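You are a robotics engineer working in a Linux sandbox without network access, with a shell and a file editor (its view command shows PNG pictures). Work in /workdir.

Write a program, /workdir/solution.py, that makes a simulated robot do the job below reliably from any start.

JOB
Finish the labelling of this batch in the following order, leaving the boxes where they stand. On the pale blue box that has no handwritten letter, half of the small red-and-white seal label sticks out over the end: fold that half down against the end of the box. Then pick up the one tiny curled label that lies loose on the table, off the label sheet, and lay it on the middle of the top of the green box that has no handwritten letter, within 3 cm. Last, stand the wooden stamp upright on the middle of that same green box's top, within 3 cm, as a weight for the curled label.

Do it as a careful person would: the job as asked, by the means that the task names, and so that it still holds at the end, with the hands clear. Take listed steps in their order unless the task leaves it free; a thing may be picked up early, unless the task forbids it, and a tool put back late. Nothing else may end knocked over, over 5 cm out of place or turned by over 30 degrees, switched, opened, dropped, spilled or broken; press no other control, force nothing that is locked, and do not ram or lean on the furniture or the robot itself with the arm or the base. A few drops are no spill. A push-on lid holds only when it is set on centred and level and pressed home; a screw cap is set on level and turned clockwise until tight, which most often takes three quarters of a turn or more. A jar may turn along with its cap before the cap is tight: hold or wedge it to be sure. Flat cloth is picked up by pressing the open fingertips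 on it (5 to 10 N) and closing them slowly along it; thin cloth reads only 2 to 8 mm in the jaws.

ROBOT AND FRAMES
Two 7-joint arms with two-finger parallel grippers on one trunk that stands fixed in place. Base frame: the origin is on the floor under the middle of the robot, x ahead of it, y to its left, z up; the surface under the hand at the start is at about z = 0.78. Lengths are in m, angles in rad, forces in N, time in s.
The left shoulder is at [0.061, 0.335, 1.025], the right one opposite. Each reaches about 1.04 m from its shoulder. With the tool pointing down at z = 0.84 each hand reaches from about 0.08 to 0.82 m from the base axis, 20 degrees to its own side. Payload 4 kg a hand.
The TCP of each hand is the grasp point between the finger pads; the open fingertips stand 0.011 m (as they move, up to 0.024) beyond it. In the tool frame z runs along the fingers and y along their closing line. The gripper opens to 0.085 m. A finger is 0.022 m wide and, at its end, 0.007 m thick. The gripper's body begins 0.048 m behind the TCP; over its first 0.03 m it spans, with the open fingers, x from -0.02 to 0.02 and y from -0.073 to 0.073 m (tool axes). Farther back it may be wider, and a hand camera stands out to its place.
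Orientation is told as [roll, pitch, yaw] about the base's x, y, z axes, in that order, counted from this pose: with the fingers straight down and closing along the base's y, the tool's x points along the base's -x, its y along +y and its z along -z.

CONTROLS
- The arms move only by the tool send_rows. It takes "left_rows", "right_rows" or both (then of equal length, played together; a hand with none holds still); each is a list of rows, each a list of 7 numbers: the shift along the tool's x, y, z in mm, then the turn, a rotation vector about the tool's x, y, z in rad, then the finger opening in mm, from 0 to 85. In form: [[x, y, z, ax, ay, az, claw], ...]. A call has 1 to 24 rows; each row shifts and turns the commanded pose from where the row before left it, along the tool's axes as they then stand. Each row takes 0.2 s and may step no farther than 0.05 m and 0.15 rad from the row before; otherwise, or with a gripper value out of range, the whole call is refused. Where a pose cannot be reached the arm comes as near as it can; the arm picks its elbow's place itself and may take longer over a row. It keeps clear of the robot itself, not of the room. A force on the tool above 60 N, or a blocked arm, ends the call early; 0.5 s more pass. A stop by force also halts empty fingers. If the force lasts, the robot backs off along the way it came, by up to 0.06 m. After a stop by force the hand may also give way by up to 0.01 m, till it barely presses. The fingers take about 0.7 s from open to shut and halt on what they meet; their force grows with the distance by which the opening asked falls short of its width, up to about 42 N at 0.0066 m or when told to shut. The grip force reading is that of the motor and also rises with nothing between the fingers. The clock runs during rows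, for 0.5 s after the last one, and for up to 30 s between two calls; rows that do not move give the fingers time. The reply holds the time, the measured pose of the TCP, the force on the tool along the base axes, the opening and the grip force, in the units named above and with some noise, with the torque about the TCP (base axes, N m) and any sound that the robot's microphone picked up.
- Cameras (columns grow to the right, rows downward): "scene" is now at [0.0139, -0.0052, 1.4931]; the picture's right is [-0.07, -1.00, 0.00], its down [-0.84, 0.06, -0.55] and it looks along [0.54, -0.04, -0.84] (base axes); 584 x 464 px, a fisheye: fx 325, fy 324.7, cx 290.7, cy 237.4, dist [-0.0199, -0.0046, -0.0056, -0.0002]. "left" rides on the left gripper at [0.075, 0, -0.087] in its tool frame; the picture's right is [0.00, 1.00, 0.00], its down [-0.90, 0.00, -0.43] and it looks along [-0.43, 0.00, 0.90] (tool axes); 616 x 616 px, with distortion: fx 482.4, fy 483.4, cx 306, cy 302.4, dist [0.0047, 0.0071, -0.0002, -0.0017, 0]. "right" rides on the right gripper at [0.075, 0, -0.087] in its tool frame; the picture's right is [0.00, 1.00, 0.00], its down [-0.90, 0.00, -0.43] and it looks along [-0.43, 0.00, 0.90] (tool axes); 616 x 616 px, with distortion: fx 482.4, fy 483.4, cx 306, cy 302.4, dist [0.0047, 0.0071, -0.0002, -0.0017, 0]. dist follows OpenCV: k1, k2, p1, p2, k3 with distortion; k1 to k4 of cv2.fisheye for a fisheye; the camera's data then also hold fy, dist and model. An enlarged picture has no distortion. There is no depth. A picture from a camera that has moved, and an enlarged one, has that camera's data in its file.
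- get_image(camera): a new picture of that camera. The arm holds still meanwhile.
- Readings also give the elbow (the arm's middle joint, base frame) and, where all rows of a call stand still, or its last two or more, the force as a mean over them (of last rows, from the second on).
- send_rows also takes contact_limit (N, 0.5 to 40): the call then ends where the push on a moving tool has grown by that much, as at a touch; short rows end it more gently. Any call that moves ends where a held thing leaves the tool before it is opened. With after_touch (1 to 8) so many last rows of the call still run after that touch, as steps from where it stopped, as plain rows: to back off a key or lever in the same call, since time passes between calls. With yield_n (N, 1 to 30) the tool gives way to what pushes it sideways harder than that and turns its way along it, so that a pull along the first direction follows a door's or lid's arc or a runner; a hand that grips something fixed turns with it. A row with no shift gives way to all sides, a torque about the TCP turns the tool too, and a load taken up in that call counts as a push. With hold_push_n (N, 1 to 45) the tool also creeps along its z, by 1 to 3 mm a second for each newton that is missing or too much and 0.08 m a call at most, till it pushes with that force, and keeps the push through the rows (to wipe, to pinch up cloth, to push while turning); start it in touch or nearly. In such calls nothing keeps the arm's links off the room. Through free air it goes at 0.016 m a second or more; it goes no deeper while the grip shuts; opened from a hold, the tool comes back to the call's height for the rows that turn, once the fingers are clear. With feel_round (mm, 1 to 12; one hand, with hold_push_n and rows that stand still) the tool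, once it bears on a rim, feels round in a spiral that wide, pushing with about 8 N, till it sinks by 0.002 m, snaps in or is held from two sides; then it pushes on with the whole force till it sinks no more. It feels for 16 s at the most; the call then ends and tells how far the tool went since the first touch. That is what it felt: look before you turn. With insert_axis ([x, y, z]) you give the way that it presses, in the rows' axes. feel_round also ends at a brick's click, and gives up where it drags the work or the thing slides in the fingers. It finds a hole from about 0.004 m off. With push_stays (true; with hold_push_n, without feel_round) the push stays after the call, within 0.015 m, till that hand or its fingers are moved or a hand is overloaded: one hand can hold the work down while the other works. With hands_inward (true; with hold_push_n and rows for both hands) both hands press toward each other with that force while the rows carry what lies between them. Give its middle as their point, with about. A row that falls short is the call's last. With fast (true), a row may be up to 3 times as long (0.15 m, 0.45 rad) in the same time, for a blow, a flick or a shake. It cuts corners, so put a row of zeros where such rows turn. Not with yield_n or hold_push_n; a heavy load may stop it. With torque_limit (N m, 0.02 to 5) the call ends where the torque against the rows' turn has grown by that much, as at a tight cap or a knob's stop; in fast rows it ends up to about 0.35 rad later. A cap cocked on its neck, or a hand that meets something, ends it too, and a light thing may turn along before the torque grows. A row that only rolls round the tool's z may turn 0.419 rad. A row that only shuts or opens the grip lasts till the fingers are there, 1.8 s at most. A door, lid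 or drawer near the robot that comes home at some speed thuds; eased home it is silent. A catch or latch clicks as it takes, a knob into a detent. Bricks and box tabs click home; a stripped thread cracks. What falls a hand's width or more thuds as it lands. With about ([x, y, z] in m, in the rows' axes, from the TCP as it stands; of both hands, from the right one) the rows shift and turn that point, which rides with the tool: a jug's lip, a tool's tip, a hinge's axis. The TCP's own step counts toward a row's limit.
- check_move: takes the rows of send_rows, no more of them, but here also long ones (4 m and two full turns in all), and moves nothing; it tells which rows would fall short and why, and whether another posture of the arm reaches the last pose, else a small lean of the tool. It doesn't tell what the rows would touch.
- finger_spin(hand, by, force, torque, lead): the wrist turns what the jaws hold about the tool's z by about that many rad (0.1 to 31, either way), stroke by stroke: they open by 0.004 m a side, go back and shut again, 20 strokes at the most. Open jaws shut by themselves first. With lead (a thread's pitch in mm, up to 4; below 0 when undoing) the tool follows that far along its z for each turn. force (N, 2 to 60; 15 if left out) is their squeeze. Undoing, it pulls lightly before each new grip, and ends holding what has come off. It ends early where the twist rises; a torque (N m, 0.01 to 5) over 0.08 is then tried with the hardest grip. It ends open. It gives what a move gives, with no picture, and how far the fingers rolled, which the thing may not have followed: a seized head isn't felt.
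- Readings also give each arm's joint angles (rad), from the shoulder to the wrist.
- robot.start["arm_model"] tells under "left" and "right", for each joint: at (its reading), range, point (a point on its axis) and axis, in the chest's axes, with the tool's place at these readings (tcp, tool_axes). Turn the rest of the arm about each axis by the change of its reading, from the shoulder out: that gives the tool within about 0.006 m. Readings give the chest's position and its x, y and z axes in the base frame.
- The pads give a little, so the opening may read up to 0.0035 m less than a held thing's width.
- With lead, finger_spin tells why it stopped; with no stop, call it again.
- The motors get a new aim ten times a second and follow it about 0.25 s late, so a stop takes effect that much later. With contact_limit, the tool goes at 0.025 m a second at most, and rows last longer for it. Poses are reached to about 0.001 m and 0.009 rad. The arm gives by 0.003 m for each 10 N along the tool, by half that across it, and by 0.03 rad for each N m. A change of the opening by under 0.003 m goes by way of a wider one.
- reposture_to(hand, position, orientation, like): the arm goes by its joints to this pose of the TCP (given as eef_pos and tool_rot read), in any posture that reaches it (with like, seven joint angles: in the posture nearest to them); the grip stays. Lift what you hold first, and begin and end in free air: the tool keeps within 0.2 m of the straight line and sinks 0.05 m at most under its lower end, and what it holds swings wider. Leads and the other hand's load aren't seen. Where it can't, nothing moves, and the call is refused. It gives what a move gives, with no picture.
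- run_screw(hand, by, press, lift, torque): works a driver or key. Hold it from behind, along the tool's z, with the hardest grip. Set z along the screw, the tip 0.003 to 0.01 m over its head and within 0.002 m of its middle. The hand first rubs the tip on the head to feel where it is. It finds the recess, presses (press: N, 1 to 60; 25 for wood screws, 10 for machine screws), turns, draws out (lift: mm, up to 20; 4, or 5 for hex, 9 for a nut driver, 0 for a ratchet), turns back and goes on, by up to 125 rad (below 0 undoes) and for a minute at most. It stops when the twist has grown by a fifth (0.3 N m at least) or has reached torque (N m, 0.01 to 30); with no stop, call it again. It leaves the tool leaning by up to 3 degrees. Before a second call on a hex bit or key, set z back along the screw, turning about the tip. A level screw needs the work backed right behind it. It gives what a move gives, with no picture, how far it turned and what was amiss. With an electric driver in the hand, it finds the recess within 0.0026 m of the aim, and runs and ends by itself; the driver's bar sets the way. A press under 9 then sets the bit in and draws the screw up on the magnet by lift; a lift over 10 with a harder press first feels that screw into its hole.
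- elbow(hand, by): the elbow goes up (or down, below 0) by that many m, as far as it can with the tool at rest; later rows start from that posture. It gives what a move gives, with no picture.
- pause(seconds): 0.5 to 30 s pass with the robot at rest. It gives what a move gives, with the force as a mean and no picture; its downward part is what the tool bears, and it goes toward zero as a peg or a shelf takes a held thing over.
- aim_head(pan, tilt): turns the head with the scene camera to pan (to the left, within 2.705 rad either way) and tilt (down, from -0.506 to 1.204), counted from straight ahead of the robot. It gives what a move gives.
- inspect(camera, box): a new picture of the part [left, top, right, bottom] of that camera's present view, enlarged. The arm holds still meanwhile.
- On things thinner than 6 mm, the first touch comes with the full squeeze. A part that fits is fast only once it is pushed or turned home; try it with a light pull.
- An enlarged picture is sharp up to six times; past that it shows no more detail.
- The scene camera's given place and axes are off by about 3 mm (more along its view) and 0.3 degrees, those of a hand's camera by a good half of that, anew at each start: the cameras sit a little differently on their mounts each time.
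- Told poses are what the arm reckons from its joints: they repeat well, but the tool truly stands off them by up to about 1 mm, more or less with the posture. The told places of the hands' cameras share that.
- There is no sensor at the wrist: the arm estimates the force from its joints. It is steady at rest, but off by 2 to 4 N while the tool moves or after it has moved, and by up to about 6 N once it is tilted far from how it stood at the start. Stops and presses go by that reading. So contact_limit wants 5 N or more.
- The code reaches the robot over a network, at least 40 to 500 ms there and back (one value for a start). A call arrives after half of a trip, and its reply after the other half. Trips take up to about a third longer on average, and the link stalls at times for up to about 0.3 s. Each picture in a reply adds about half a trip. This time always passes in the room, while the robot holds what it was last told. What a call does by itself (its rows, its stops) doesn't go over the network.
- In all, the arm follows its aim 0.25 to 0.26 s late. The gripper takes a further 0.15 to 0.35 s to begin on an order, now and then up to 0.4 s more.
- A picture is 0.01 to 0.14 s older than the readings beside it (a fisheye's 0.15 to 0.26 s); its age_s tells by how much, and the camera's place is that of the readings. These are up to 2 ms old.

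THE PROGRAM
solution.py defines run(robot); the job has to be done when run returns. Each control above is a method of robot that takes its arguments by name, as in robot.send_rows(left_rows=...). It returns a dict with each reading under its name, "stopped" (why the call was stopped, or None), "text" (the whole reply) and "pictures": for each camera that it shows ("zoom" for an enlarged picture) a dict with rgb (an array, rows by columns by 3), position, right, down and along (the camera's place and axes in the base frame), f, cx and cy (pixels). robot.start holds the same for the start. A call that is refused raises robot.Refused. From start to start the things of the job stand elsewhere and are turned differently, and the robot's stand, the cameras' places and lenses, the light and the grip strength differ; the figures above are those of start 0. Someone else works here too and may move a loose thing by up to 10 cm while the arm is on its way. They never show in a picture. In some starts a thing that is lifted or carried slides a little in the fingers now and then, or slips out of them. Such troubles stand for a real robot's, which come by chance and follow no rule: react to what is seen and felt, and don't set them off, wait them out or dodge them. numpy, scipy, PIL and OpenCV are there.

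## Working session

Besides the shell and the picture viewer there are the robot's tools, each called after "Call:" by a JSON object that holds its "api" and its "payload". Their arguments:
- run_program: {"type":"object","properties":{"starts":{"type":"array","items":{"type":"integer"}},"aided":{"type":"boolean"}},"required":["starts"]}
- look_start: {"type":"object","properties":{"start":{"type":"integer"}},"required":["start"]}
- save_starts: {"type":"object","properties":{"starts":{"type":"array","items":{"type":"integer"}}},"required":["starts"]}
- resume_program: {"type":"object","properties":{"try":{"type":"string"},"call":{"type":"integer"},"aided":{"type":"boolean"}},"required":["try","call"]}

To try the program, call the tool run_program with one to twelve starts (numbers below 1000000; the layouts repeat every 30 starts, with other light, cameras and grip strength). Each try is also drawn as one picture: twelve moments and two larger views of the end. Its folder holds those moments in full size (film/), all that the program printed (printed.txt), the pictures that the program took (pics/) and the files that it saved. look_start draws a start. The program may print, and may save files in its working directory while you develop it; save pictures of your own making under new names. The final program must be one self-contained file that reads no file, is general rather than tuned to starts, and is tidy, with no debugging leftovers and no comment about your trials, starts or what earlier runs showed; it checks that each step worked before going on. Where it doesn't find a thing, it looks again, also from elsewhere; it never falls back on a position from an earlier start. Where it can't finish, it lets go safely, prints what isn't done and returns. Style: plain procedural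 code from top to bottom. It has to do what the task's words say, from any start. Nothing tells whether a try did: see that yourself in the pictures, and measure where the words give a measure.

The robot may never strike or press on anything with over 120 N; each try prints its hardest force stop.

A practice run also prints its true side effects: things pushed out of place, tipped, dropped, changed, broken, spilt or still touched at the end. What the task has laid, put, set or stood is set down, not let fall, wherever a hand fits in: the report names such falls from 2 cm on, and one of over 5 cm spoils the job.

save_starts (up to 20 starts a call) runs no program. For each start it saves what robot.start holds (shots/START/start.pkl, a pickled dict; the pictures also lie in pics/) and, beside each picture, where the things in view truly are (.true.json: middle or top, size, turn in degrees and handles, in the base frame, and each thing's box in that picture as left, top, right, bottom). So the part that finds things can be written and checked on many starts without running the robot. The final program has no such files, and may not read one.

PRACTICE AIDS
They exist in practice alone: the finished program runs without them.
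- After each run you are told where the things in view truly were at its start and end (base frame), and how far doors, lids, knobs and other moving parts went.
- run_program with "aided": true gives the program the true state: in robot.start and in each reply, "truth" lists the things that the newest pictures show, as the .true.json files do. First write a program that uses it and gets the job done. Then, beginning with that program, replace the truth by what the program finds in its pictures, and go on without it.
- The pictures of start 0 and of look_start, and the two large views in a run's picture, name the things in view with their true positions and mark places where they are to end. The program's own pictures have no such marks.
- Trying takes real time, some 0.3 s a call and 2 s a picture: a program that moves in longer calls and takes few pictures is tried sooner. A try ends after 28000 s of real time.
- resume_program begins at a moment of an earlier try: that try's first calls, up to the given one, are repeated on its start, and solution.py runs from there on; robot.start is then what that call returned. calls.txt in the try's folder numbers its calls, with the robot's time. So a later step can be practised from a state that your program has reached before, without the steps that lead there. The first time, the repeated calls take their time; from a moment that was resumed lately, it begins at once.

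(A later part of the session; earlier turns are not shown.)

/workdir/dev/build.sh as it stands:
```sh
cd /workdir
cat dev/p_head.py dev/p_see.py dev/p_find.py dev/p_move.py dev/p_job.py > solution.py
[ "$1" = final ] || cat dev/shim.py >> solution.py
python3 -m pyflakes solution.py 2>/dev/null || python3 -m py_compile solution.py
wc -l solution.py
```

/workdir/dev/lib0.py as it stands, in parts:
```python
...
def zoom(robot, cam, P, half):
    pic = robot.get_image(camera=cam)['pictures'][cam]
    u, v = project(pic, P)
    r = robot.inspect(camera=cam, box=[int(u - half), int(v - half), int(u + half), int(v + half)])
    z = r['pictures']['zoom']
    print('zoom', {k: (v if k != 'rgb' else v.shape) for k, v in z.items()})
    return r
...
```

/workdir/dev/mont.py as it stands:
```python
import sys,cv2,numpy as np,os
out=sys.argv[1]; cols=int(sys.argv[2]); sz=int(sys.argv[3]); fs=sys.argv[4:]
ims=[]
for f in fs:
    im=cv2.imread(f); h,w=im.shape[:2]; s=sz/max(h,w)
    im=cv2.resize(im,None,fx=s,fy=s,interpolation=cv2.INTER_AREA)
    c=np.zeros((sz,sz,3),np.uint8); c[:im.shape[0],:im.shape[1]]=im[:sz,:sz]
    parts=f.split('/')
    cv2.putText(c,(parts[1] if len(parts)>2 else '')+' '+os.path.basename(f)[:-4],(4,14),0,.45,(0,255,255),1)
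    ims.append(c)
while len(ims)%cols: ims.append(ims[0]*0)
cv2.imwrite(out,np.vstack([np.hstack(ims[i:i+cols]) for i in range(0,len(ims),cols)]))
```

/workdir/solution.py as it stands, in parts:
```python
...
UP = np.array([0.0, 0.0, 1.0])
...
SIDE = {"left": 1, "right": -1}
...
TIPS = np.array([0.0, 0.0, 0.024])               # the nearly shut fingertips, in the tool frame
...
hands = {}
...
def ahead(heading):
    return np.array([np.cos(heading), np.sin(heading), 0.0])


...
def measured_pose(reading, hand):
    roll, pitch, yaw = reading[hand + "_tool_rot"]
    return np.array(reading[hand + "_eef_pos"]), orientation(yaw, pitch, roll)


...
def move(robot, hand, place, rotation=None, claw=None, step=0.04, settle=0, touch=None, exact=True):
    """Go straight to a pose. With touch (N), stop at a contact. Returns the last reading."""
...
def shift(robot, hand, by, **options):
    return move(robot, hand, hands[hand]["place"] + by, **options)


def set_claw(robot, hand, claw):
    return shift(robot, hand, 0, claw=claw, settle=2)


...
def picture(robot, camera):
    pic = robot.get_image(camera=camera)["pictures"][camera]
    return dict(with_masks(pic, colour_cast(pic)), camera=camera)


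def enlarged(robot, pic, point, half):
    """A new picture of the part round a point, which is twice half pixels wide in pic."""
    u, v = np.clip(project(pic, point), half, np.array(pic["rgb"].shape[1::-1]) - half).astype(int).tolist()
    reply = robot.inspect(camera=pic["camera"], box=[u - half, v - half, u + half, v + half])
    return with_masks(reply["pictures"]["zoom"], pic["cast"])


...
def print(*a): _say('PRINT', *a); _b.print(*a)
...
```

```bash
cd /workdir && grep -n "measure_label\|release_label\|carry_label" runs/022_start20405/log.txt | cut -c1-200; for d in runs/022_* runs/014_* runs/013_*; do echo $d $(grep "measure_label" $d/log.txt | tail -1 | cut -c26-90) $(grep "shift<stand_stamp" $d/log.txt | grep stopped | tail -1 | cut -d' ' -f5-7,11-14); done; python3 dev/mont.py v/a.png 4 380 runs/022_start20405/pics/{074_zoom,082_zoom,104_right,111_right}.png
```

```text
57:   = measure_label (array([0.7405, 0.0802, 0.78  , 0.433 , 1.2192]), np.float64(0.9145922387058922))
63:47 None get_image picture<straddle_label<carry_label {'camera': 'left'}
64:48 None inspect enlarged<straddle_label<carry_label {'camera': 'left', 'box': [250, 209, 390, 349]}
65:49 74.3 move<straddle_label<carry_label l [0.7382, 0.0824, 0.8164] [-0.052, 0.049, 1.944] F [0.2, -0.9, 0.8] w 0.0285 J [0.4, 1.2, 0.1, 0.6, -0.1, 1.3, 0.9] 
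70:53 81.8 move<carry_label<lay_label l [0.7374, 0.0827, 0.8546] [-0.07, 0.056, 1.942] F [-0.1, 0.8, 0.7] w 0.0003 J [0.4, 1.1, 0.1, 0.6, -0.1, 1.4, 0.9] 
71:54 83.8 move<carry_label<lay_label l [0.7114, -0.015, 0.8537] [-0.091, 0.109, 1.935] F [-0.5, -0.7, 1.9] w 0.0003 J [0.5, 1.1, 0.1, 0.6, -0.1, 1.3, 0.8] 
72:55 85.4 move<carry_label<lay_label l [0.7116, -0.015, 0.8432] [-0.085, 0.098, 1.936] F [-0.5, 0.1, 3.4] w 0.0003 J [0.5, 1.2, 0.1, 0.6, -0.1, 1.3, 0.8] 
74:57 88.6 move<shift<release_label l [0.7116, -0.0151, 0.8455] [-0.085, 0.099, 1.935] F [-0.4, -0.2, 1.6] w 0.0243 J [0.5, 1.2, 0.1, 0.6, -0.1, 1.3, 0.8] 
75:58 90.4 move<release_label<carry_label l [0.7115, -0.0147, 0.899] [-0.11, 0.128, 1.934] F [-1.6, -1.0, 0.1] w 0.0243 J [0.5, 1.1, 0.1, 0.6, -0.1, 1.3, 0.8] 
76:59 None get_image picture<release_label<carry_label {'camera': 'left'}
77:60 None inspect enlarged<release_label<carry_label {'camera': 'left', 'box': [203, 186, 443, 426]}
87:   = measure_label (array([ 0.7178, -0.0175,  0.8155,  0.3783,  2.0789]), np.float64(0.9276478679504814))
runs/022_start1 ([0.5723, 0.0338, 0.8155, 0.3582, 1.6433]), np.float64(0.89824561 [0.574, 0.0334, 0.8832] F [0.0, 2.2, 2.0]
runs/022_start11242 ([0.6192, 0.1814, 0.8155, 0.3319, 2.027 ]), np.float64(0.89979705 [0.6217, 0.1808, 0.8831] F [-0.8, 0.4, 1.0]
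runs/022_start20001 ([0.7235, 0.0823, 0.8155, 0.3687, 1.6595]), np.float64(0.90558836 [0.7224, 0.08, 0.8824] F [-1.6, 0.8, 3.9]
runs/022_start20102 ([0.7178, 0.1829, 0.8155, 0.352 , 1.587 ]), np.float64(0.91665946 [0.721, 0.1797, 0.8821] F [-0.6, 0.8, 1.3]
runs/022_start20203 ([0.7225, 0.0821, 0.8155, 0.4182, 1.5584]), np.float64(0.90992790 [0.7208, 0.0819, 0.8816] F [1.6, 1.0, 1.1]
runs/022_start20304 ([0.5669, 0.1832, 0.8155, 0.3717, 1.6865]), np.float64(0.91408741 [0.5699, 0.1824, 0.8822] F [-2.0, -0.1, 1.2]
runs/022_start20405 ([ 0.7178, -0.0175, 0.8155, 0.3783, 2.0789]), np.float64(0.927 [0.7199, -0.016, 0.8877] F [-0.1, -1.0, 0.7]
runs/022_start20506 ([0.62 , 0.0324, 0.8155, 0.37 , 1.6555]), np.float64(0.90388432 [0.6203, 0.0323, 0.883] F [-0.2, -0.7, -0.1]
runs/022_start20607 ([0.7205, 0.0332, 0.8155, 0.3896, 1.7804]), np.float64(0.88949011 [0.7194, 0.0322, 0.882] F [-1.9, 2.0, 0.6]
runs/022_start20708 ([ 0.67 , -0.0193, 0.8155, 0.3881, 1.6364]), np.float64(0.917 [0.6703, -0.0156, 0.8826] F [-0.1, -2.8, -2.0]
runs/022_start20809 ([0.6184, 0.1301, 0.8155, 0.362 , 1.5923]), np.float64(0.88842616 [0.619, 0.1317, 0.8827] F [-0.5, 0.3, 0.4]
runs/022_start4088 ([ 0.669 , -0.0196, 0.8155, 0.3736, 1.5922]), np.float64(0.920 [0.6705, -0.0166, 0.8826] F [0.3, -1.2, 0.8]
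runs/014_start1021 ([0.5717, 0.0327, 0.8155, 0.3913, 2.5459]), np.float64(0.78843626 [0.5729, 0.0323, 0.8823] F [1.3, -0.9, 1.6]
runs/014_start10219 ([0.6175, 0.1337, 0.8155, 0.4224, 2.1689]), np.float64(0.81481481 [0.6194, 0.133, 0.8826] F [0.4, 1.1, 2.9]
runs/014_start11242 ([0.6103, 0.193 , 0.8155, 3.6251, 0.0467]), np.float64(0.79749478 [0.6082, 0.1905, 0.8823] F [-1.2, 0.0, 1.8]
runs/014_start12265 ([0.7197, 0.0825, 0.8155, 0.4849, 2.0229]), np.float64(0.69705093 [0.7219, 0.0807, 0.8822] F [-0.1, 0.0, 0.8]
runs/014_start2044 ([0.7201, 0.0328, 0.8155, 0.4273, 2.1476]), np.float64(0.76166456 [0.7213, 0.035, 0.8827] F [1.5, 0.8, 1.1]
runs/014_start3065 ([ 0.7184, -0.0198, 0.8155, 0.4031, 2.1724]), np.float64(0.689 [0.7198, -0.0174, 0.8824] F [-1.7, -1.3, 0.1]
runs/014_start4088 ([0.6786, 0.0751, 0.78 , 3.526 , 2.1909]), np.float64(0.73050245
runs/014_start5111 ([0.7192, 0.1306, 0.8155, 0.459 , 2.1062]), np.float64(0.73842302 [0.7205, 0.1305, 0.8824] F [2.3, 0.9, -0.2]
runs/014_start6133 ([0.7186, 0.0818, 0.8155, 0.4172, 2.453 ]), np.float64(0.75886524 [0.7221, 0.0854, 0.8821] F [1.4, -0.9, 2.5]
runs/014_start7154 ([0.6158, 0.083 , 0.8155, 0.4206, 2.0833]), np.float64(0.72777777 [0.6179, 0.0824, 0.8833] F [-0.3, -0.7, 0.8]
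runs/014_start8176 ([0.6159, 0.034 , 0.8155, 0.4479, 2.0593]), np.float64(0.79166666 [0.6213, 0.033, 0.8827] F [0.8, -1.3, 1.1]
runs/014_start9197 ([0.5685, 0.0305, 0.8155, 0.4248, 2.0086]), np.float64(0.67259259 [0.5711, 0.0341, 0.8826] F [0.4, -1.1, -1.0]
runs/013_start120 ([0.7203, 0.0834, 0.8155, 0.4394, 2.5476]), np.float64(0.72426937 [0.7189, 0.0818, 0.8818] F [2.2, -0.5, 1.0]
runs/013_start123 ([0.6218, 0.0858, 0.8155, 0.4137, 2.4729]), np.float64(0.73368146 [0.6242, 0.086, 0.8828] F [0.7, 0.2, 0.3]
runs/013_start127 ([ 0.5707, -0.0192, 0.8155, 0.4164, 2.0778]), np.float64(0.824 [0.5716, -0.0151, 0.8831] F [1.9, 3.3, 0.7]
runs/013_start130 ([0.7148, 0.0314, 0.8155, 0.4293, 2.4697]), np.float64(0.76902887 [0.7173, 0.032, 0.8824] F [1.0, -0.1, 1.4]
runs/013_start132 ([0.6199, 0.0336, 0.8155, 0.434 , 2.2931]), np.float64(0.75431606 [0.62, 0.038, 0.8832] F [0.8, -1.3, 1.8]
runs/013_start138 ([ 0.6104, -0.0208, 0.8155, 0.3911, 2.1138]), np.float64(0.761 [0.6157, -0.0174, 0.8827] F [1.8, 0.3, 0.5]
runs/013_start144 ([0.571 , 0.1831, 0.8155, 0.4346, 2.4365]), np.float64(0.67121418 [0.5729, 0.1826, 0.8823] F [-1.1, 1.4, 0.9]
runs/013_start149 ([0.6188, 0.032 , 0.8155, 0.4313, 2.3696]), np.float64(0.78042328 [0.6195, 0.0333, 0.8823] F [-1.2, -0.5, 0.3]
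```

View /workdir/v/a.png

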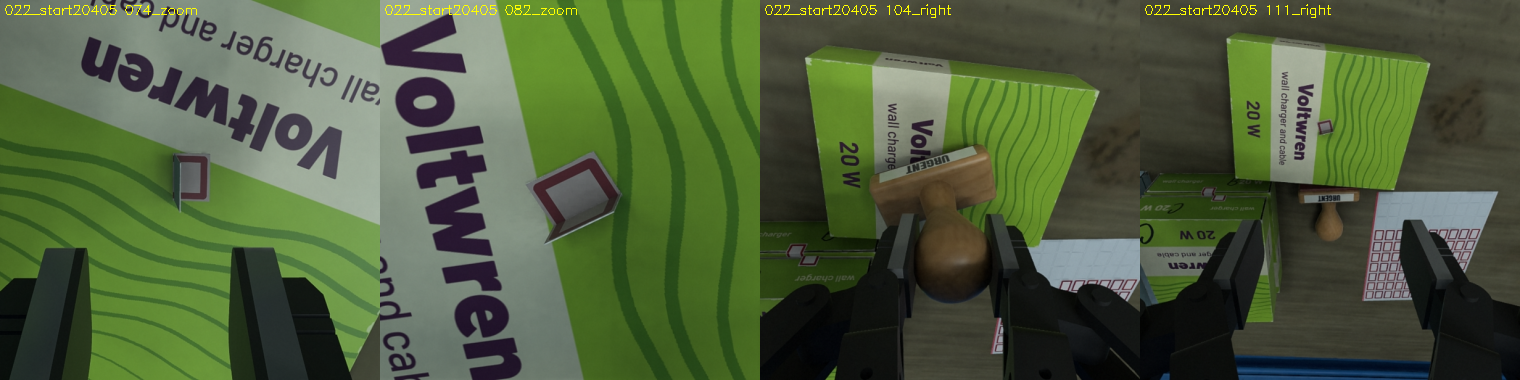

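```bash
cd /workdir && for s in 20405 20607 20001; do sed -n '/plan_pinch/,/release_label<carry_label {/p' runs/022_start$s/log.txt | grep " l \[" | cut -c1-150 | sed -n 3,14p; echo; done; python3 dev/mont.py v/a.png 4 380 runs/022_start20405/pics/{050_zoom,058_zoom,073_left,074_zoom}.png; ls runs/022_start20405/film | head -20
```

```text
45 68.2 move<travel<straddle_label l [0.7246, 0.0873, 0.9393] [-0.082, 0.07, 1.94] F [-1.7, -0.5, -0.2] w 0.0285 J [0.4, 1.0, 0.1, 0.5, -0.1, 1.5, 0.9
46 69.6 move<travel<straddle_label l [0.7371, 0.0829, 0.8838] [-0.082, 0.07, 1.94] F [-1.2, 0.5, 3.3] w 0.0285 J [0.4, 1.1, 0.1, 0.6, -0.1, 1.4, 0.9] 
49 74.3 move<straddle_label<carry_label l [0.7382, 0.0824, 0.8164] [-0.052, 0.049, 1.944] F [0.2, -0.9, 0.8] w 0.0285 J [0.4, 1.2, 0.1, 0.6, -0.1, 1.3
50 76.8 move<shift<straddle_label l [0.7379, 0.0827, 0.8048] [-0.051, 0.047, 1.944] F [-0.1, 0.2, 2.8] w 0.0285 J [0.4, 1.2, 0.1, 0.6, -0.1, 1.3, 0.9]
51 78.0 move<shift<straddle_label l [0.7382, 0.0829, 0.8059] [-0.052, 0.049, 1.944] F [-0.1, -0.2, 1.2] w 0.0285 J [0.4, 1.2, 0.1, 0.6, -0.1, 1.3, 0.9
52 80.0 move<shift<set_claw l [0.7382, 0.0829, 0.8061] [-0.052, 0.049, 1.944] F [-0.5, -0.3, 1.8] w 0.0003 J [0.4, 1.2, 0.1, 0.6, -0.1, 1.3, 0.9] 
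53 81.8 move<carry_label<lay_label l [0.7374, 0.0827, 0.8546] [-0.07, 0.056, 1.942] F [-0.1, 0.8, 0.7] w 0.0003 J [0.4, 1.1, 0.1, 0.6, -0.1, 1.4, 0.9]
54 83.8 move<carry_label<lay_label l [0.7114, -0.015, 0.8537] [-0.091, 0.109, 1.935] F [-0.5, -0.7, 1.9] w 0.0003 J [0.5, 1.1, 0.1, 0.6, -0.1, 1.3, 0.
55 85.4 move<carry_label<lay_label l [0.7116, -0.015, 0.8432] [-0.085, 0.098, 1.936] F [-0.5, 0.1, 3.4] w 0.0003 J [0.5, 1.2, 0.1, 0.6, -0.1, 1.3, 0.8
56 87.3 move<shift<set_claw l [0.7117, -0.015, 0.8433] [-0.085, 0.098, 1.936] F [-0.6, -0.1, 3.0] w 0.0051 J [0.5, 1.2, 0.1, 0.6, -0.1, 1.3, 0.8] 
57 88.6 move<shift<release_label l [0.7116, -0.0151, 0.8455] [-0.085, 0.099, 1.935] F [-0.4, -0.2, 1.6] w 0.0243 J [0.5, 1.2, 0.1, 0.6, -0.1, 1.3, 0.8
58 90.4 move<release_label<carry_label l [0.7115, -0.0147, 0.899] [-0.11, 0.128, 1.934] F [-1.6, -1.0, 0.1] w 0.0243 J [0.5, 1.1, 0.1, 0.6, -0.1, 1.3,

45 54.1 move<travel<straddle_label l [0.7276, 0.1363, 0.9401] [-0.054, 0.042, 1.941] F [-0.6, -0.5, -0.4] w 0.0285 J [0.3, 1.0, 0.1, 0.5, -0.1, 1.5, 0
46 55.3 move<travel<straddle_label l [0.741, 0.1331, 0.8834] [-0.054, 0.04, 1.941] F [0.5, -0.4, -1.0] w 0.0285 J [0.3, 1.1, 0.1, 0.6, -0.1, 1.4, 0.9]
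49 59.1 move<straddle_label<carry_label l [0.7422, 0.1328, 0.816] [-0.023, 0.021, 1.941] F [0.8, -0.3, 0.3] w 0.0285 J [0.3, 1.2, 0.1, 0.6, -0.1, 1.4,
50 61.8 move<shift<straddle_label l [0.7424, 0.133, 0.8038] [-0.021, 0.019, 1.941] F [-0.9, -0.3, 1.4] w 0.0285 J [0.3, 1.2, 0.1, 0.6, -0.1, 1.3, 1.0]
51 62.8 move<shift<straddle_label l [0.7427, 0.1329, 0.8052] [-0.023, 0.021, 1.941] F [-0.4, -0.1, 0.2] w 0.0285 J [0.3, 1.2, 0.1, 0.6, -0.1, 1.3, 1.0
52 64.5 move<shift<set_claw l [0.7428, 0.1329, 0.8054] [-0.023, 0.021, 1.941] F [0.2, 1.4, 0.8] w 0.0005 J [0.3, 1.2, 0.1, 0.6, -0.1, 1.3, 1.0] 
53 66.1 move<carry_label<lay_label l [0.7423, 0.133, 0.8547] [-0.038, 0.026, 1.941] F [-0.2, 1.2, -1.6] w 0.0005 J [0.3, 1.1, 0.1, 0.5, -0.1, 1.4, 0.9
54 67.9 move<carry_label<lay_label l [0.7146, 0.0339, 0.8548] [-0.054, 0.058, 1.941] F [0.1, 0.0, -1.3] w 0.0005 J [0.4, 1.1, 0.1, 0.6, -0.1, 1.4, 0.8
55 69.5 move<carry_label<lay_label l [0.7149, 0.0344, 0.8421] [-0.049, 0.049, 1.942] F [0.3, 0.4, -1.5] w 0.0005 J [0.4, 1.2, 0.1, 0.5, -0.1, 1.4, 0.8
56 71.2 move<shift<set_claw l [0.7149, 0.0343, 0.8423] [-0.049, 0.049, 1.942] F [-0.1, 0.5, -1.5] w 0.0053 J [0.4, 1.2, 0.1, 0.5, -0.1, 1.4, 0.8] 
57 72.3 move<shift<release_label l [0.715, 0.0341, 0.8443] [-0.049, 0.049, 1.942] F [-0.1, 0.3, -1.3] w 0.024 J [0.4, 1.2, 0.1, 0.5, -0.1, 1.4, 0.8] 
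58 73.9 move<release_label<carry_label l [0.7143, 0.0349, 0.8999] [-0.079, 0.08, 1.941] F [0.3, 0.0, -0.1] w 0.024 J [0.4, 1.1, 0.1, 0.6, -0.1, 1.4, 0

45 60.5 move<travel<straddle_label l [0.7305, 0.1853, 0.9401] [-0.031, 0.019, 1.939] F [1.0, 0.5, -0.3] w 0.0279 J [0.3, 1.0, 0.2, 0.5, -0.1, 1.6, 1.0
46 61.9 move<travel<straddle_label l [0.7429, 0.1829, 0.8839] [-0.03, 0.017, 1.939] F [1.0, 1.2, 0.2] w 0.0279 J [0.3, 1.1, 0.2, 0.6, -0.1, 1.5, 1.0] 
49 66.4 move<straddle_label<carry_label l [0.7439, 0.1825, 0.8144] [0.0, -0.003, 1.941] F [1.2, 0.0, 1.6] w 0.0279 J [0.2, 1.2, 0.2, 0.6, -0.1, 1.4, 1
50 69.1 move<shift<straddle_label l [0.7443, 0.1826, 0.8038] [0.0, -0.003, 1.941] F [0.8, 0.4, 1.7] w 0.0275 J [0.2, 1.2, 0.2, 0.6, -0.1, 1.4, 1.0] st
51 70.2 move<shift<straddle_label l [0.7444, 0.1825, 0.8051] [0.0, -0.003, 1.941] F [1.0, 0.5, 0.2] w 0.0279 J [0.2, 1.2, 0.2, 0.6, -0.1, 1.4, 1.0] 
52 72.2 move<shift<set_claw l [0.7421, 0.1813, 0.8053] [0.007, -0.003, 1.941] F [-3.3, 0.7, 2.0] w 0.0004 J [0.2, 1.2, 0.2, 0.6, -0.1, 1.4, 1.0] 
53 74.7 move<carry_label<lay_label l [0.7458, 0.1825, 0.8537] [-0.011, 0.011, 1.941] F [1.1, 0.8, -0.3] w 0.0004 J [0.2, 1.1, 0.1, 0.5, -0.1, 1.5, 1.0
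54 76.6 move<carry_label<lay_label l [0.7198, 0.0829, 0.8538] [-0.017, 0.021, 1.943] F [1.3, 0.6, 0.2] w 0.0004 J [0.4, 1.1, 0.1, 0.5, -0.1, 1.4, 0.9]
55 78.5 move<carry_label<lay_label l [0.7193, 0.0823, 0.842] [-0.016, 0.021, 1.943] F [0.8, 0.1, 0.2] w 0.0004 J [0.4, 1.2, 0.1, 0.6, -0.1, 1.4, 0.9] 
56 81.2 move<shift<set_claw l [0.7193, 0.0833, 0.8422] [-0.012, 0.012, 1.943] F [1.1, 0.3, -0.1] w 0.0064 J [0.4, 1.2, 0.1, 0.5, -0.1, 1.4, 0.9] 
57 82.5 move<shift<release_label l [0.7193, 0.0831, 0.8444] [-0.012, 0.012, 1.943] F [0.8, 1.1, -0.7] w 0.0244 J [0.4, 1.2, 0.1, 0.5, -0.1, 1.4, 0.9] 
58 84.3 move<release_label<carry_label l [0.7159, 0.0836, 0.9] [-0.044, 0.04, 1.941] F [1.6, -0.5, -0.6] w 0.0244 J [0.4, 1.1, 0.1, 0.6, -0.1, 1.5, 0.

00_0s.png
01_31s.png
02_55s.png
03_90s.png
04_131s.png
05_156s.png
06_215s.png
07_258s.png
08_351s.png
09_449s.png
10_482s.png
11_538s.png
```

```bash
cd /workdir && sed -n '54,58p;83,90p' runs/022_start20405/calls.txt | cut -c1-160; grep -n "follow_pile" runs/022_start20405/log.txt | sed -n 1,8p | cut -c1-120
cat > dev/t_sweep.py <<'EOF'

def _run(robot):
    for hand in SIDE:
        place, rotation = measured_pose(robot.start, hand)
        hands[hand] = {"place": place, "rotation": rotation, "claw": 0 if hand == 'right' else 85, "holding": hand == 'right'}
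    hand = 'right'; outward = ahead(0.3783)
    goal = np.array([0.7195, -0.0163, 0.882])
    move(robot, hand, goal + 0.015 * UP - 0.035 * outward, step=0.01, settle=1)
    move(robot, hand, goal + 0.004 * UP - 0.035 * outward, step=0.004, touch=6)
    wide = picture(robot, hand)
    move(robot, hand, goal + 0.004 * UP, step=0.003, touch=8)
    shift(robot, hand, -0.012 * UP, step=0.002, touch=6)
    print('height', hands[hand]['place'] - goal)
    shift(robot, hand, 0.02 * UP)
EOF
sh dev/build.sh && cat dev/t_sweep.py >> solution.py
```

```text
54 83.8 s send_rows
55 85.4 s send_rows
56 87.3 s send_rows
57 88.6 s send_rows
58 90.4 s send_rows
83 126.6 s send_rows
84 131.3 s send_rows
85 131.6 s get_image
86 132.9 s send_rows
87 134.9 s send_rows
88 136.7 s send_rows
89 138.7 s send_rows
90 140.7 s send_rows
44:   = follow_pile [ 0.7206 -0.0177  0.8155  4.7503]
48:   = follow_pile [ 0.8813 -0.1118  0.851   3.2464]
52:   = follow_pile [ 0.7153 -0.0183  0.8155  4.7487]
82:   = follow_pile [ 0.7152 -0.0183  0.8155  4.748 ]
115:   = follow_pile [ 0.7149 -0.017   0.8155  4.7453]
122:   = follow_pile [ 0.7147 -0.0169  0.8155  4.7451]
1023 solution.py
```

Call:
{"api": "resume_program", "payload": {"try": "022_start20405", "call": 84}}

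```text
start 20405: the program ran to its end; ended at 141 s after 6 calls; force stops 0; side effects: stamp is still touched; picture: runs/023_start20405/film.png
truly, at the start (base frame, m): seal end of the loosely sealed speaker box middle [0.807, -0.321, 0.907], turned to 22.0 degrees (shut 0.0, open 90.0); curled stray label middle [0.738, 0.078, 0.78], turned 115.0 degrees; face of the half-sealed charger box top [0.716, -0.02, 0.816], turned 2.0 degrees; rubber stamp middle [0.501, -0.324, 0.819], turned -90.0 degrees; rear flap of the half-sealed charger box middle [0.713, 0.054, 0.796], turned to 0.0 degrees (shut 0.0, open 70.0); half-sealed charger box middle [0.716, -0.02, 0.798], turned 2.0 degrees; curled stray label end middle [0.744, 0.081, 0.784], turned to -64.0 degrees (shut 0.0, open 90.0); flap of the half-sealed charger box middle [0.719, -0.094, 0.797], turned to 0.0 degrees (shut 0.0, open 70.0); seal label middle [0.721, -0.096, 0.785], turned 2.0 degrees
truly, at the end (base frame, m): curled stray label middle [0.717, -0.018, 0.818], turned 110.0 degrees; face of the half-sealed charger box top [0.716, -0.02, 0.816], turned 2.0 degrees; rubber stamp middle [0.721, -0.018, 0.878], turned -68.0 degrees; curled stray label end middle [0.725, -0.015, 0.816], turned to -26.2 degrees (shut 0.0, open 90.0); half-sealed charger box middle [0.716, -0.02, 0.798], turned 2.0 degrees; rear flap of the half-sealed charger box middle [0.713, 0.054, 0.796], turned to 0.0 degrees (shut 0.0, open 70.0); seal label middle [0.798, -0.108, 0.82], turned -83.0 degrees; flap of the sealed charger box marked c middle [0.802, -0.122, 0.832], turned to 0.0 degrees (shut 0.0, open 70.0); seal end of the sealed charger box marked b middle [0.801, -0.119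, 0.816], turned to 90.3 degrees (shut 0.0, open 90.0); seal label middle [0.796, -0.119, 0.811], turned 97.0 degrees; flap of the sealed charger box marked b middle [0.798, -0.119, 0.799], turned to 0.0 degrees (shut 0.0, open 70.0); sealed charger box marked c middle [0.875, -0.113, 0.833], turned -84.0 degrees; card tray middle [0.875, -0.113, 0.831], turned -84.0 degrees; end of the label in the tenth column of the first  middle [0.857, 0.071, 0.781], turned to -0.0 degrees (shut 0.0, open 90.0); label sheet middle [0.806, 0.125, 0.78], turned -83.0 degrees; sealed charger box marked b middle [0.871, -0.11, 0.798], turned 97.0 degrees
truly, parts that move: seal end of the loosely sealed speaker box turns from 0 (shut) to 90 (open) degrees: 22 at the start, 22 to 90.1 on the way, 90.1 at the end; rear flap of the half-sealed charger box turns from 0 (shut) to 70 (open) degrees: 0 at the start, 0 to 0 on the way, 0 at the end; curled stray label end turns from 0 (shut) to 90 (open) degrees: -64 at the start, -103.9 to -26.2 on the way, -26.2 at the end; flap of the half-sealed charger box turns from 0 (shut) to 70 (open) degrees: 0 at the start, 0 to 0 on the way, 0 at the end; flap of the loosely sealed speaker box turns from 0 (shut) to 70 (open) degrees: -0 at the start, -0 to -0 on the way, -0 at the end; seal end of the sealed speaker box marked f turns from 0 (shut) to 90 (open) degrees: 90 at the start, 90 to 90 on the way, 90 at the end; flap of the sealed speaker box marked f turns from 0 (shut) to 70 (open) degrees: -0 at the start, -0 to -0 on the way, -0 at the end; flap of the sealed speaker box marked e turns from 0 (shut) to 70 (open) degrees: 0 at the start, 0 to 0 on the way, 0 at the end
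height [0.     0.     0.0021]
```

```bash
cd /workdir && cut -c1-260 runs/023_start20405/log.txt; grep "shift<stand_stamp" runs/022_start20001/log.txt runs/022_start1/log.txt | grep stopped | cut -c1-420
```

```text
1 133.0 move<_run<run r [0.6873, -0.029, 0.8972] [0.044, -0.139, 0.145] F [0.3, -0.7, -1.2] w 0.0304 J [0.2, 1.0, -0.7, 0.8, 0.6, 1.3, 2.6] 
2 134.3 move<_run<run r [0.6878, -0.0296, 0.8862] [0.044, -0.139, 0.145] F [0.1, -0.4, 1.1] w 0.0304 J [0.2, 1.0, -0.7, 0.8, 0.6, 1.3, 2.6] 
3 None get_image picture<_run<run {'camera': 'right'}
4 137.9 move<_run<run r [0.7191, -0.0157, 0.8869] [0.044, -0.139, 0.145] F [0.4, -0.4, -0.2] w 0.0304 J [0.3, 1.1, -0.7, 0.6, 0.6, 1.4, 2.7] 
5 139.9 move<shift<_run r [0.7199, -0.0155, 0.8841] [0.044, -0.139, 0.145] F [0.3, 0.3, 0.8] w 0.0304 J [0.3, 1.2, -0.7, 0.6, 0.6, 1.4, 2.7] stopped in row 6 (right hand): the force on the tool changed by as much as was asked; the commanded pose now lies on th
PRINT height [0.     0.     0.0021]
6 141.0 move<shift<_run r [0.7192, -0.016, 0.9032] [0.044, -0.139, 0.147] F [2.0, -0.3, -0.5] w 0.0304 J [0.3, 1.1, -0.7, 0.5, 0.6, 1.4, 2.7] 
runs/022_start20001/log.txt:88 130.2 move<shift<stand_stamp r [0.7224, 0.08, 0.8824] [0.103, -0.316, 0.249] F [-1.6, 0.8, 3.9] w 0.0312 J [0.4, 1.2, -0.8, 0.7, 0.8, 1.2, 2.6] stopped in row 5 (right hand): the force on the tool changed by as much as was asked; the commanded pose now lies on the row's line, as far along as the tool got
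runs/022_start1/log.txt:88 119.2 move<shift<stand_stamp l [0.574, 0.0334, 0.8832] [-0.002, 0.002, -0.241] F [0.0, 2.2, 2.0] w 0.0304 J [0.3, 0.9, -0.5, 1.2, 0.4, 1.2, 2.6] stopped in row 5 (left hand): the force on the tool changed by as much as was asked; the commanded pose now lies on the row's line, as far along as the tool got
```

```bash
cd /workdir && cat > dev/t_pin.py <<'EOF'

def _run(robot):
    for hand in SIDE:
        place, rotation = measured_pose(robot.start, hand)
        hands[hand] = {"place": place, "rotation": rotation, "claw": 0 if hand == 'left' else 85, "holding": hand == 'left'}
    hand = 'left'; outward = ahead(0.38)
    tips = hands[hand]['place'] + hands[hand]['rotation'] @ TIPS
    wide = picture(robot, hand)
    def shot(): enlarged(robot, wide, tips, 70)
    shot()
    set_claw(robot, hand, 4); shot()
    shift(robot, hand, -0.012 * UP, step=0.002, touch=5); shot()
    shift(robot, hand, -0.001 * UP, settle=1); shot()
    set_claw(robot, hand, 12); shot()
    shift(robot, hand, 0.004 * UP, settle=1); shot()
    shift(robot, hand, 0.010 * outward, step=0.002, settle=1); shot()
    shift(robot, hand, 0.01 * UP, settle=1); shot()
EOF
sh dev/build.sh && cat dev/t_pin.py >> solution.py
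```

```text
1023 solution.py
```

Call:
{"api": "resume_program", "payload": {"try": "022_start20405", "call": 55}}

```text
start 20405: the program ran to its end; ended at 100 s after 16 calls; force stops 0; side effects: none; picture: runs/024_start20405/film.png
truly, at the start (base frame, m): seal end of the loosely sealed speaker box middle [0.807, -0.321, 0.907], turned to 22.0 degrees (shut 0.0, open 90.0); curled stray label middle [0.738, 0.078, 0.78], turned 115.0 degrees; face of the half-sealed charger box top [0.716, -0.02, 0.816], turned 2.0 degrees; rubber stamp middle [0.501, -0.324, 0.819], turned -90.0 degrees; rear flap of the half-sealed charger box middle [0.713, 0.054, 0.796], turned to 0.0 degrees (shut 0.0, open 70.0); half-sealed charger box middle [0.716, -0.02, 0.798], turned 2.0 degrees; curled stray label end middle [0.744, 0.081, 0.784], turned to -64.0 degrees (shut 0.0, open 90.0); flap of the half-sealed charger box middle [0.719, -0.094, 0.797], turned to 0.0 degrees (shut 0.0, open 70.0); seal label middle [0.721, -0.096, 0.785], turned 2.0 degrees
truly, at the end (base frame, m): curled stray label middle [0.712, -0.02, 0.816], turned 109.0 degrees; face of the half-sealed charger box top [0.715, -0.02, 0.816], turned 3.0 degrees; rubber stamp middle [0.501, -0.324, 0.819], turned -90.0 degrees; curled stray label end middle [0.716, -0.019, 0.82], turned to -96.2 degrees (shut 0.0, open 90.0); half-sealed charger box middle [0.715, -0.02, 0.798], turned 3.0 degrees; flap of the half-sealed charger box middle [0.718, -0.094, 0.797], turned to 0.0 degrees (shut 0.0, open 70.0); flap of the sealed charger box marked c middle [0.802, -0.122, 0.832], turned to 0.0 degrees (shut 0.0, open 70.0); flap of the sealed charger box marked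 b middle [0.798, -0.119, 0.799], turned to 0.0 degrees (shut 0.0, open 70.0); label sheet middle [0.806, 0.125, 0.78], turned -83.0 degrees; sealed charger box marked c middle [0.875, -0.113, 0.833], turned -84.0 degrees; sealed charger box marked b middle [0.871, -0.11, 0.798], turned 97.0 degrees; card tray middle [0.871, -0.11, 0.796], turned -83.0 degrees; second strip of backing paper middle [0.838, 0.129, 0.78], turned to -4.0 degrees (shut 0.0, open 100.0); flap of the sealed speaker box marked f middle [0.808, -0.231, 0.874], turned to -0.0 degrees (shut 0.0, open 70.0); flap of the sealed speaker box marked d middle [0.809, -0.23, 0.812], turned to 0.0 degrees (shut 0.0, open 70.0); sealed speaker box marked d middle [0.874, -0.222, 0.811], turned -83.0 degrees
truly, parts that move: seal end of the loosely sealed speaker box turns from 0 (shut) to 90 (open) degrees: 22 at the start, 22 to 90.1 on the way, 90.1 at the end; rear flap of the half-sealed charger box turns from 0 (shut) to 70 (open) degrees: 0 at the start, 0 to 0 on the way, 0 at the end; curled stray label end turns from 0 (shut) to 90 (open) degrees: -64 at the start, -96.3 to -64 on the way, -96.2 at the end; flap of the half-sealed charger box turns from 0 (shut) to 70 (open) degrees: 0 at the start, 0 to 0 on the way, 0 at the end; flap of the loosely sealed speaker box turns from 0 (shut) to 70 (open) degrees: -0 at the start, -0 to -0 on the way, -0 at the end; seal end of the sealed speaker box marked f turns from 0 (shut) to 90 (open) degrees: 90 at the start, 90 to 90 on the way, 90 at the end; flap of the sealed speaker box marked f turns from 0 (shut) to 70 (open) degrees: -0 at the start, -0 to -0 on the way, -0 at the end; flap of the sealed speaker box marked e turns from 0 (shut)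 to 70 (open) degrees: 0 at the start, 0 to 0 on the way, 0 at the end
```

```bash
cd /workdir && d=$(ls -d runs/024*) && grep " l \[" $d/log.txt | cut -c1-130; python3 dev/mont.py v/a.png 4 360 $(ls $d/pics/*zoom.png | tail -8)
```

```text
3 87.6 move<shift<set_claw l [0.7116, -0.015, 0.8432] [-0.085, 0.098, 1.936] F [-0.6, 0.0, 3.0] w 0.0003 J [0.5, 1.2, 0.1, 0.6, -0
5 89.6 move<shift<_run l [0.7114, -0.015, 0.8417] [-0.085, 0.098, 1.936] F [-1.4, 0.1, 3.1] w 0.0003 J [0.5, 1.2, 0.1, 0.6, -0.1, 
7 91.2 move<shift<_run l [0.7114, -0.0151, 0.8417] [-0.085, 0.098, 1.936] F [-1.6, -0.2, 5.0] w 0.0003 J [0.5, 1.2, 0.1, 0.6, -0.1
9 93.3 move<shift<set_claw l [0.7117, -0.0148, 0.8411] [-0.085, 0.098, 1.936] F [-0.8, -0.9, 4.8] w 0.0122 J [0.5, 1.2, 0.1, 0.6, 
11 95.0 move<shift<_run l [0.7116, -0.0148, 0.8438] [-0.085, 0.098, 1.936] F [-2.4, 0.2, 2.0] w 0.0122 J [0.5, 1.2, 0.1, 0.6, -0.1
13 97.5 move<shift<_run l [0.7209, -0.011, 0.8443] [-0.085, 0.098, 1.936] F [-2.3, -0.5, 2.2] w 0.0122 J [0.5, 1.2, 0.1, 0.5, -0.1
15 99.1 move<shift<_run l [0.7211, -0.0109, 0.8547] [-0.085, 0.098, 1.936] F [-1.2, -1.0, 1.6] w 0.0122 J [0.5, 1.2, 0.1, 0.5, -0.
```

View /workdir/v/a.png

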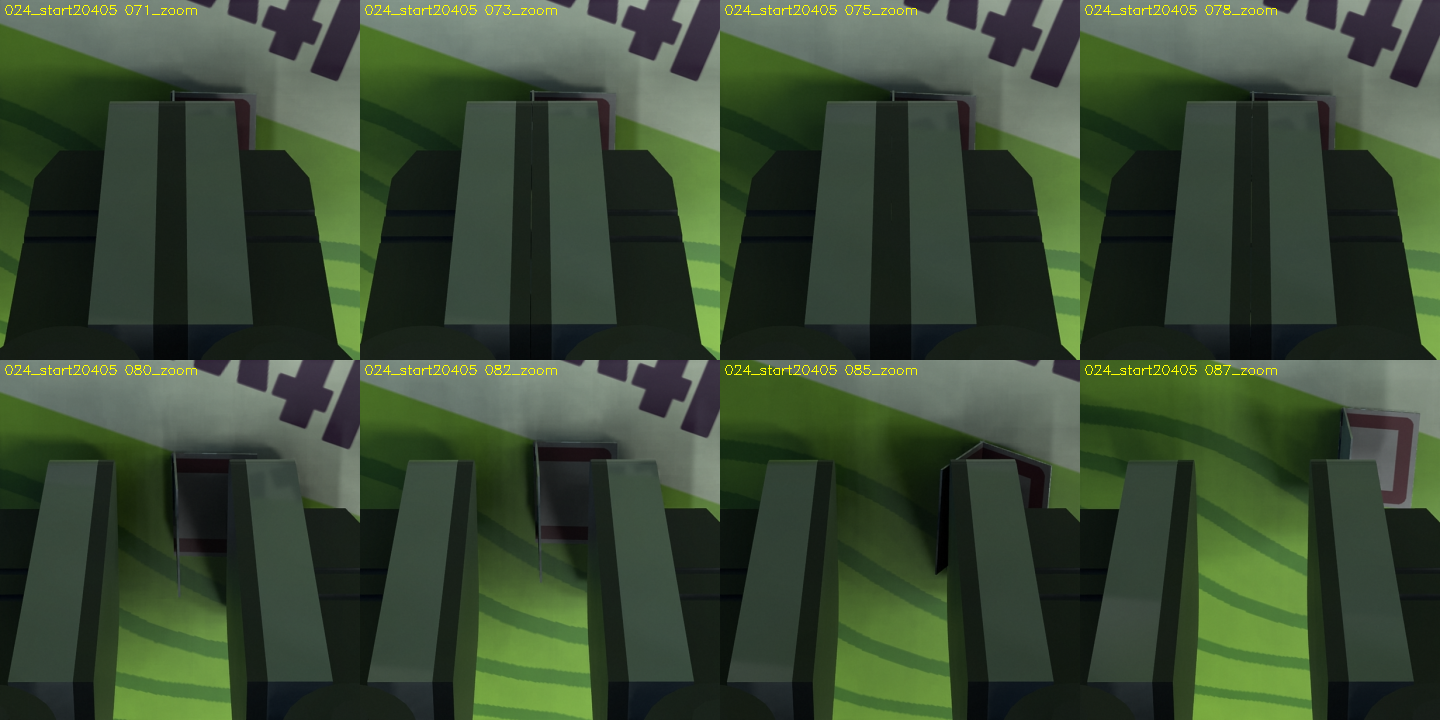

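```bash
cd /workdir && cat > dev/t_pin.py <<'EOF'

def _run(robot):
    for hand in SIDE:
        place, rotation = measured_pose(robot.start, hand)
        hands[hand] = {"place": place, "rotation": rotation, "claw": 0 if hand == 'left' else 85, "holding": hand == 'left'}
    hand = 'left'; outward = ahead(0.38)
    tips = hands[hand]['place'] + hands[hand]['rotation'] @ TIPS
    wide = picture(robot, hand)
    def shot(): enlarged(robot, wide, tips, 70)
    set_claw(robot, hand, 7); shot()
    shift(robot, hand, -0.012 * UP, step=0.002, touch=5); shot()
    shift(robot, hand, -0.003 * UP, settle=4); shot()
    shift(robot, hand, 0.005 * UP, settle=1); shot()
    set_claw(robot, hand, 20); shot()
    shift(robot, hand, 0.012 * outward, step=0.002, settle=1); shot()
    shift(robot, hand, 0.004 * outward, step=0.002, settle=1); shot()
    shift(robot, hand, 0.01 * UP, settle=1); shot()
EOF
sh dev/build.sh && cat dev/t_pin.py >> solution.py
cat > dev/last.sh <<'EOF'
cd /workdir; d=$(ls -d runs/* | tail -1); grep " [lr] \[\|PRINT" $d/log.txt | cut -c1-${2:-125}; python3 dev/mont.py v/a.png 4 ${3:-300} $(ls $d/pics/*zoom.png | tail -${1:-8})
EOF
```

```text
1023 solution.py
```

Call:
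{"api": "resume_program", "payload": {"try": "022_start20405", "call": 55}}

```text
start 20405: the program ran to its end; ended at 102 s after 17 calls; force stops 0; side effects: none; picture: runs/025_start20405/film.png
truly, at the start (base frame, m): seal end of the loosely sealed speaker box middle [0.807, -0.321, 0.907], turned to 22.0 degrees (shut 0.0, open 90.0); curled stray label middle [0.738, 0.078, 0.78], turned 115.0 degrees; face of the half-sealed charger box top [0.716, -0.02, 0.816], turned 2.0 degrees; rubber stamp middle [0.501, -0.324, 0.819], turned -90.0 degrees; rear flap of the half-sealed charger box middle [0.713, 0.054, 0.796], turned to 0.0 degrees (shut 0.0, open 70.0); half-sealed charger box middle [0.716, -0.02, 0.798], turned 2.0 degrees; curled stray label end middle [0.744, 0.081, 0.784], turned to -64.0 degrees (shut 0.0, open 90.0); flap of the half-sealed charger box middle [0.719, -0.094, 0.797], turned to 0.0 degrees (shut 0.0, open 70.0); seal label middle [0.721, -0.096, 0.785], turned 2.0 degrees
truly, at the end (base frame, m): curled stray label middle [0.718, -0.018, 0.816], turned 111.0 degrees; face of the half-sealed charger box top [0.716, -0.02, 0.816], turned 2.0 degrees; rubber stamp middle [0.501, -0.324, 0.819], turned -90.0 degrees; curled stray label end middle [0.721, -0.017, 0.82], turned to -94.2 degrees (shut 0.0, open 90.0); half-sealed charger box middle [0.716, -0.02, 0.798], turned 2.0 degrees; flap of the half-sealed charger box middle [0.719, -0.094, 0.797], turned to 0.0 degrees (shut 0.0, open 70.0); flap of the sealed charger box marked c middle [0.802, -0.122, 0.832], turned to 0.0 degrees (shut 0.0, open 70.0); flap of the sealed charger box marked b middle [0.798, -0.119, 0.799], turned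 to 0.0 degrees (shut 0.0, open 70.0); label sheet middle [0.806, 0.125, 0.78], turned -83.0 degrees; sealed charger box marked c middle [0.875, -0.113, 0.833], turned -84.0 degrees; sealed charger box marked b middle [0.871, -0.11, 0.798], turned 97.0 degrees; card tray middle [0.871, -0.11, 0.796], turned -83.0 degrees; second strip of backing paper middle [0.838, 0.129, 0.78], turned to -4.0 degrees (shut 0.0, open 100.0); flap of the sealed speaker box marked f middle [0.808, -0.231, 0.874], turned to -0.0 degrees (shut 0.0, open 70.0); flap of the sealed speaker box marked d middle [0.809, -0.23, 0.812], turned to 0.0 degrees (shut 0.0, open 70.0); sealed speaker box marked d middle [0.874, -0.222, 0.811], turned -83.0 degrees
truly, parts that move: seal end of the loosely sealed speaker box turns from 0 (shut) to 90 (open) degrees: 22 at the start, 22 to 22 on the way, 22 at the end; rear flap of the half-sealed charger box turns from 0 (shut) to 70 (open) degrees: 0 at the start, 0 to 0 on the way, 0 at the end; curled stray label end turns from 0 (shut) to 90 (open) degrees: -64 at the start, -107.1 to -64 on the way, -94.2 at the end; flap of the half-sealed charger box turns from 0 (shut) to 70 (open) degrees: 0 at the start, 0 to 0 on the way, 0 at the end; flap of the sealed charger box marked c turns from 0 (shut) to 70 (open) degrees: 0 at the start, 0 to 0 on the way, 0 at the end; flap of the sealed charger box marked b turns from 0 (shut) to 70 (open) degrees: 0 at the start, 0 to 0 on the way, 0 at the end; second strip of backing paper turns from 0 (shut) to 100 (open) degrees: -4 at the start, -4 to -4 on the way, -4 at the end; flap of the sealed speaker box marked d turns from 0 (shut) to 70 (open) degrees: 0 at the start, 0 to 0 on the way, 0 at the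 end
```

```bash
sh /workdir/dev/last.sh 8
```

```text
2 87.7 move<shift<set_claw l [0.7116, -0.015, 0.8433] [-0.085, 0.098, 1.936] F [-0.6, -0.1, 3.0] w 0.007 J [0.5, 1.2, 0.1, 0.
4 89.9 move<shift<_run l [0.7114, -0.015, 0.841] [-0.085, 0.098, 1.936] F [-1.9, 0.1, 3.9] w 0.007 J [0.5, 1.2, 0.1, 0.6, -0.
6 92.1 move<shift<_run l [0.7115, -0.015, 0.8407] [-0.085, 0.098, 1.936] F [-2.6, 0.2, 6.5] w 0.0077 J [0.5, 1.2, 0.1, 0.6, -
8 93.7 move<shift<_run l [0.7114, -0.0148, 0.8422] [-0.085, 0.098, 1.936] F [-1.0, -0.5, 2.2] w 0.007 J [0.5, 1.2, 0.1, 0.6, 
10 95.8 move<shift<set_claw l [0.7115, -0.0148, 0.8424] [-0.085, 0.098, 1.936] F [-1.3, -0.2, 2.4] w 0.0205 J [0.5, 1.2, 0.1,
12 98.6 move<shift<_run l [0.723, -0.0106, 0.8428] [-0.085, 0.098, 1.936] F [-0.9, -0.3, 1.4] w 0.0205 J [0.5, 1.2, 0.1, 0.5,
14 100.4 move<shift<_run l [0.7267, -0.0087, 0.8426] [-0.085, 0.098, 1.936] F [-0.8, -1.3, 0.8] w 0.0205 J [0.5, 1.2, 0.1, 0.
16 102.0 move<shift<_run l [0.7268, -0.0087, 0.8526] [-0.085, 0.098, 1.936] F [0.3, -1.1, 2.0] w 0.0205 J [0.5, 1.2, 0.1, 0.4
```

View /workdir/v/a.png

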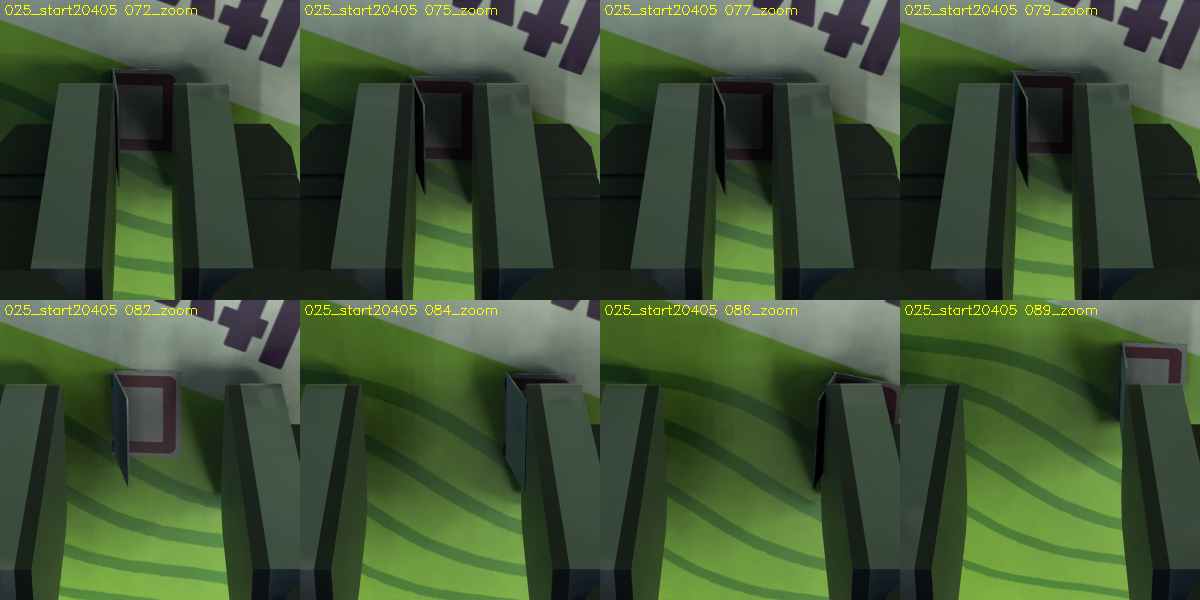

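```bash
cd /workdir && cat > dev/t_sweep.py <<'EOF'

def _run(robot):
    for hand in SIDE:
        place, rotation = measured_pose(robot.start, hand)
        hands[hand] = {"place": place, "rotation": rotation, "claw": 0 if hand == 'right' else 85, "holding": hand == 'right'}
    hand = 'right'; outward = ahead(0.3783)
    goal = np.array([0.7195, -0.0163, 0.882]) - 0.002 * outward
    for out, up in ((-.012, .015), (-.012, .011), (-.008, .0098), (-.004, .0086), (0, .0074), (.004, .0062), (.008, .005), (.010, .002)):
        move(robot, hand, goal + up * UP + out * outward, step=0.002, settle=1)
    shift(robot, hand, -0.012 * UP, step=0.002, touch=6)
    print('height', hands[hand]['place'] - goal)
    shift(robot, hand, 0.02 * UP)
EOF
sh dev/build.sh && cat dev/t_sweep.py >> solution.py
```

```text
1023 solution.py
```

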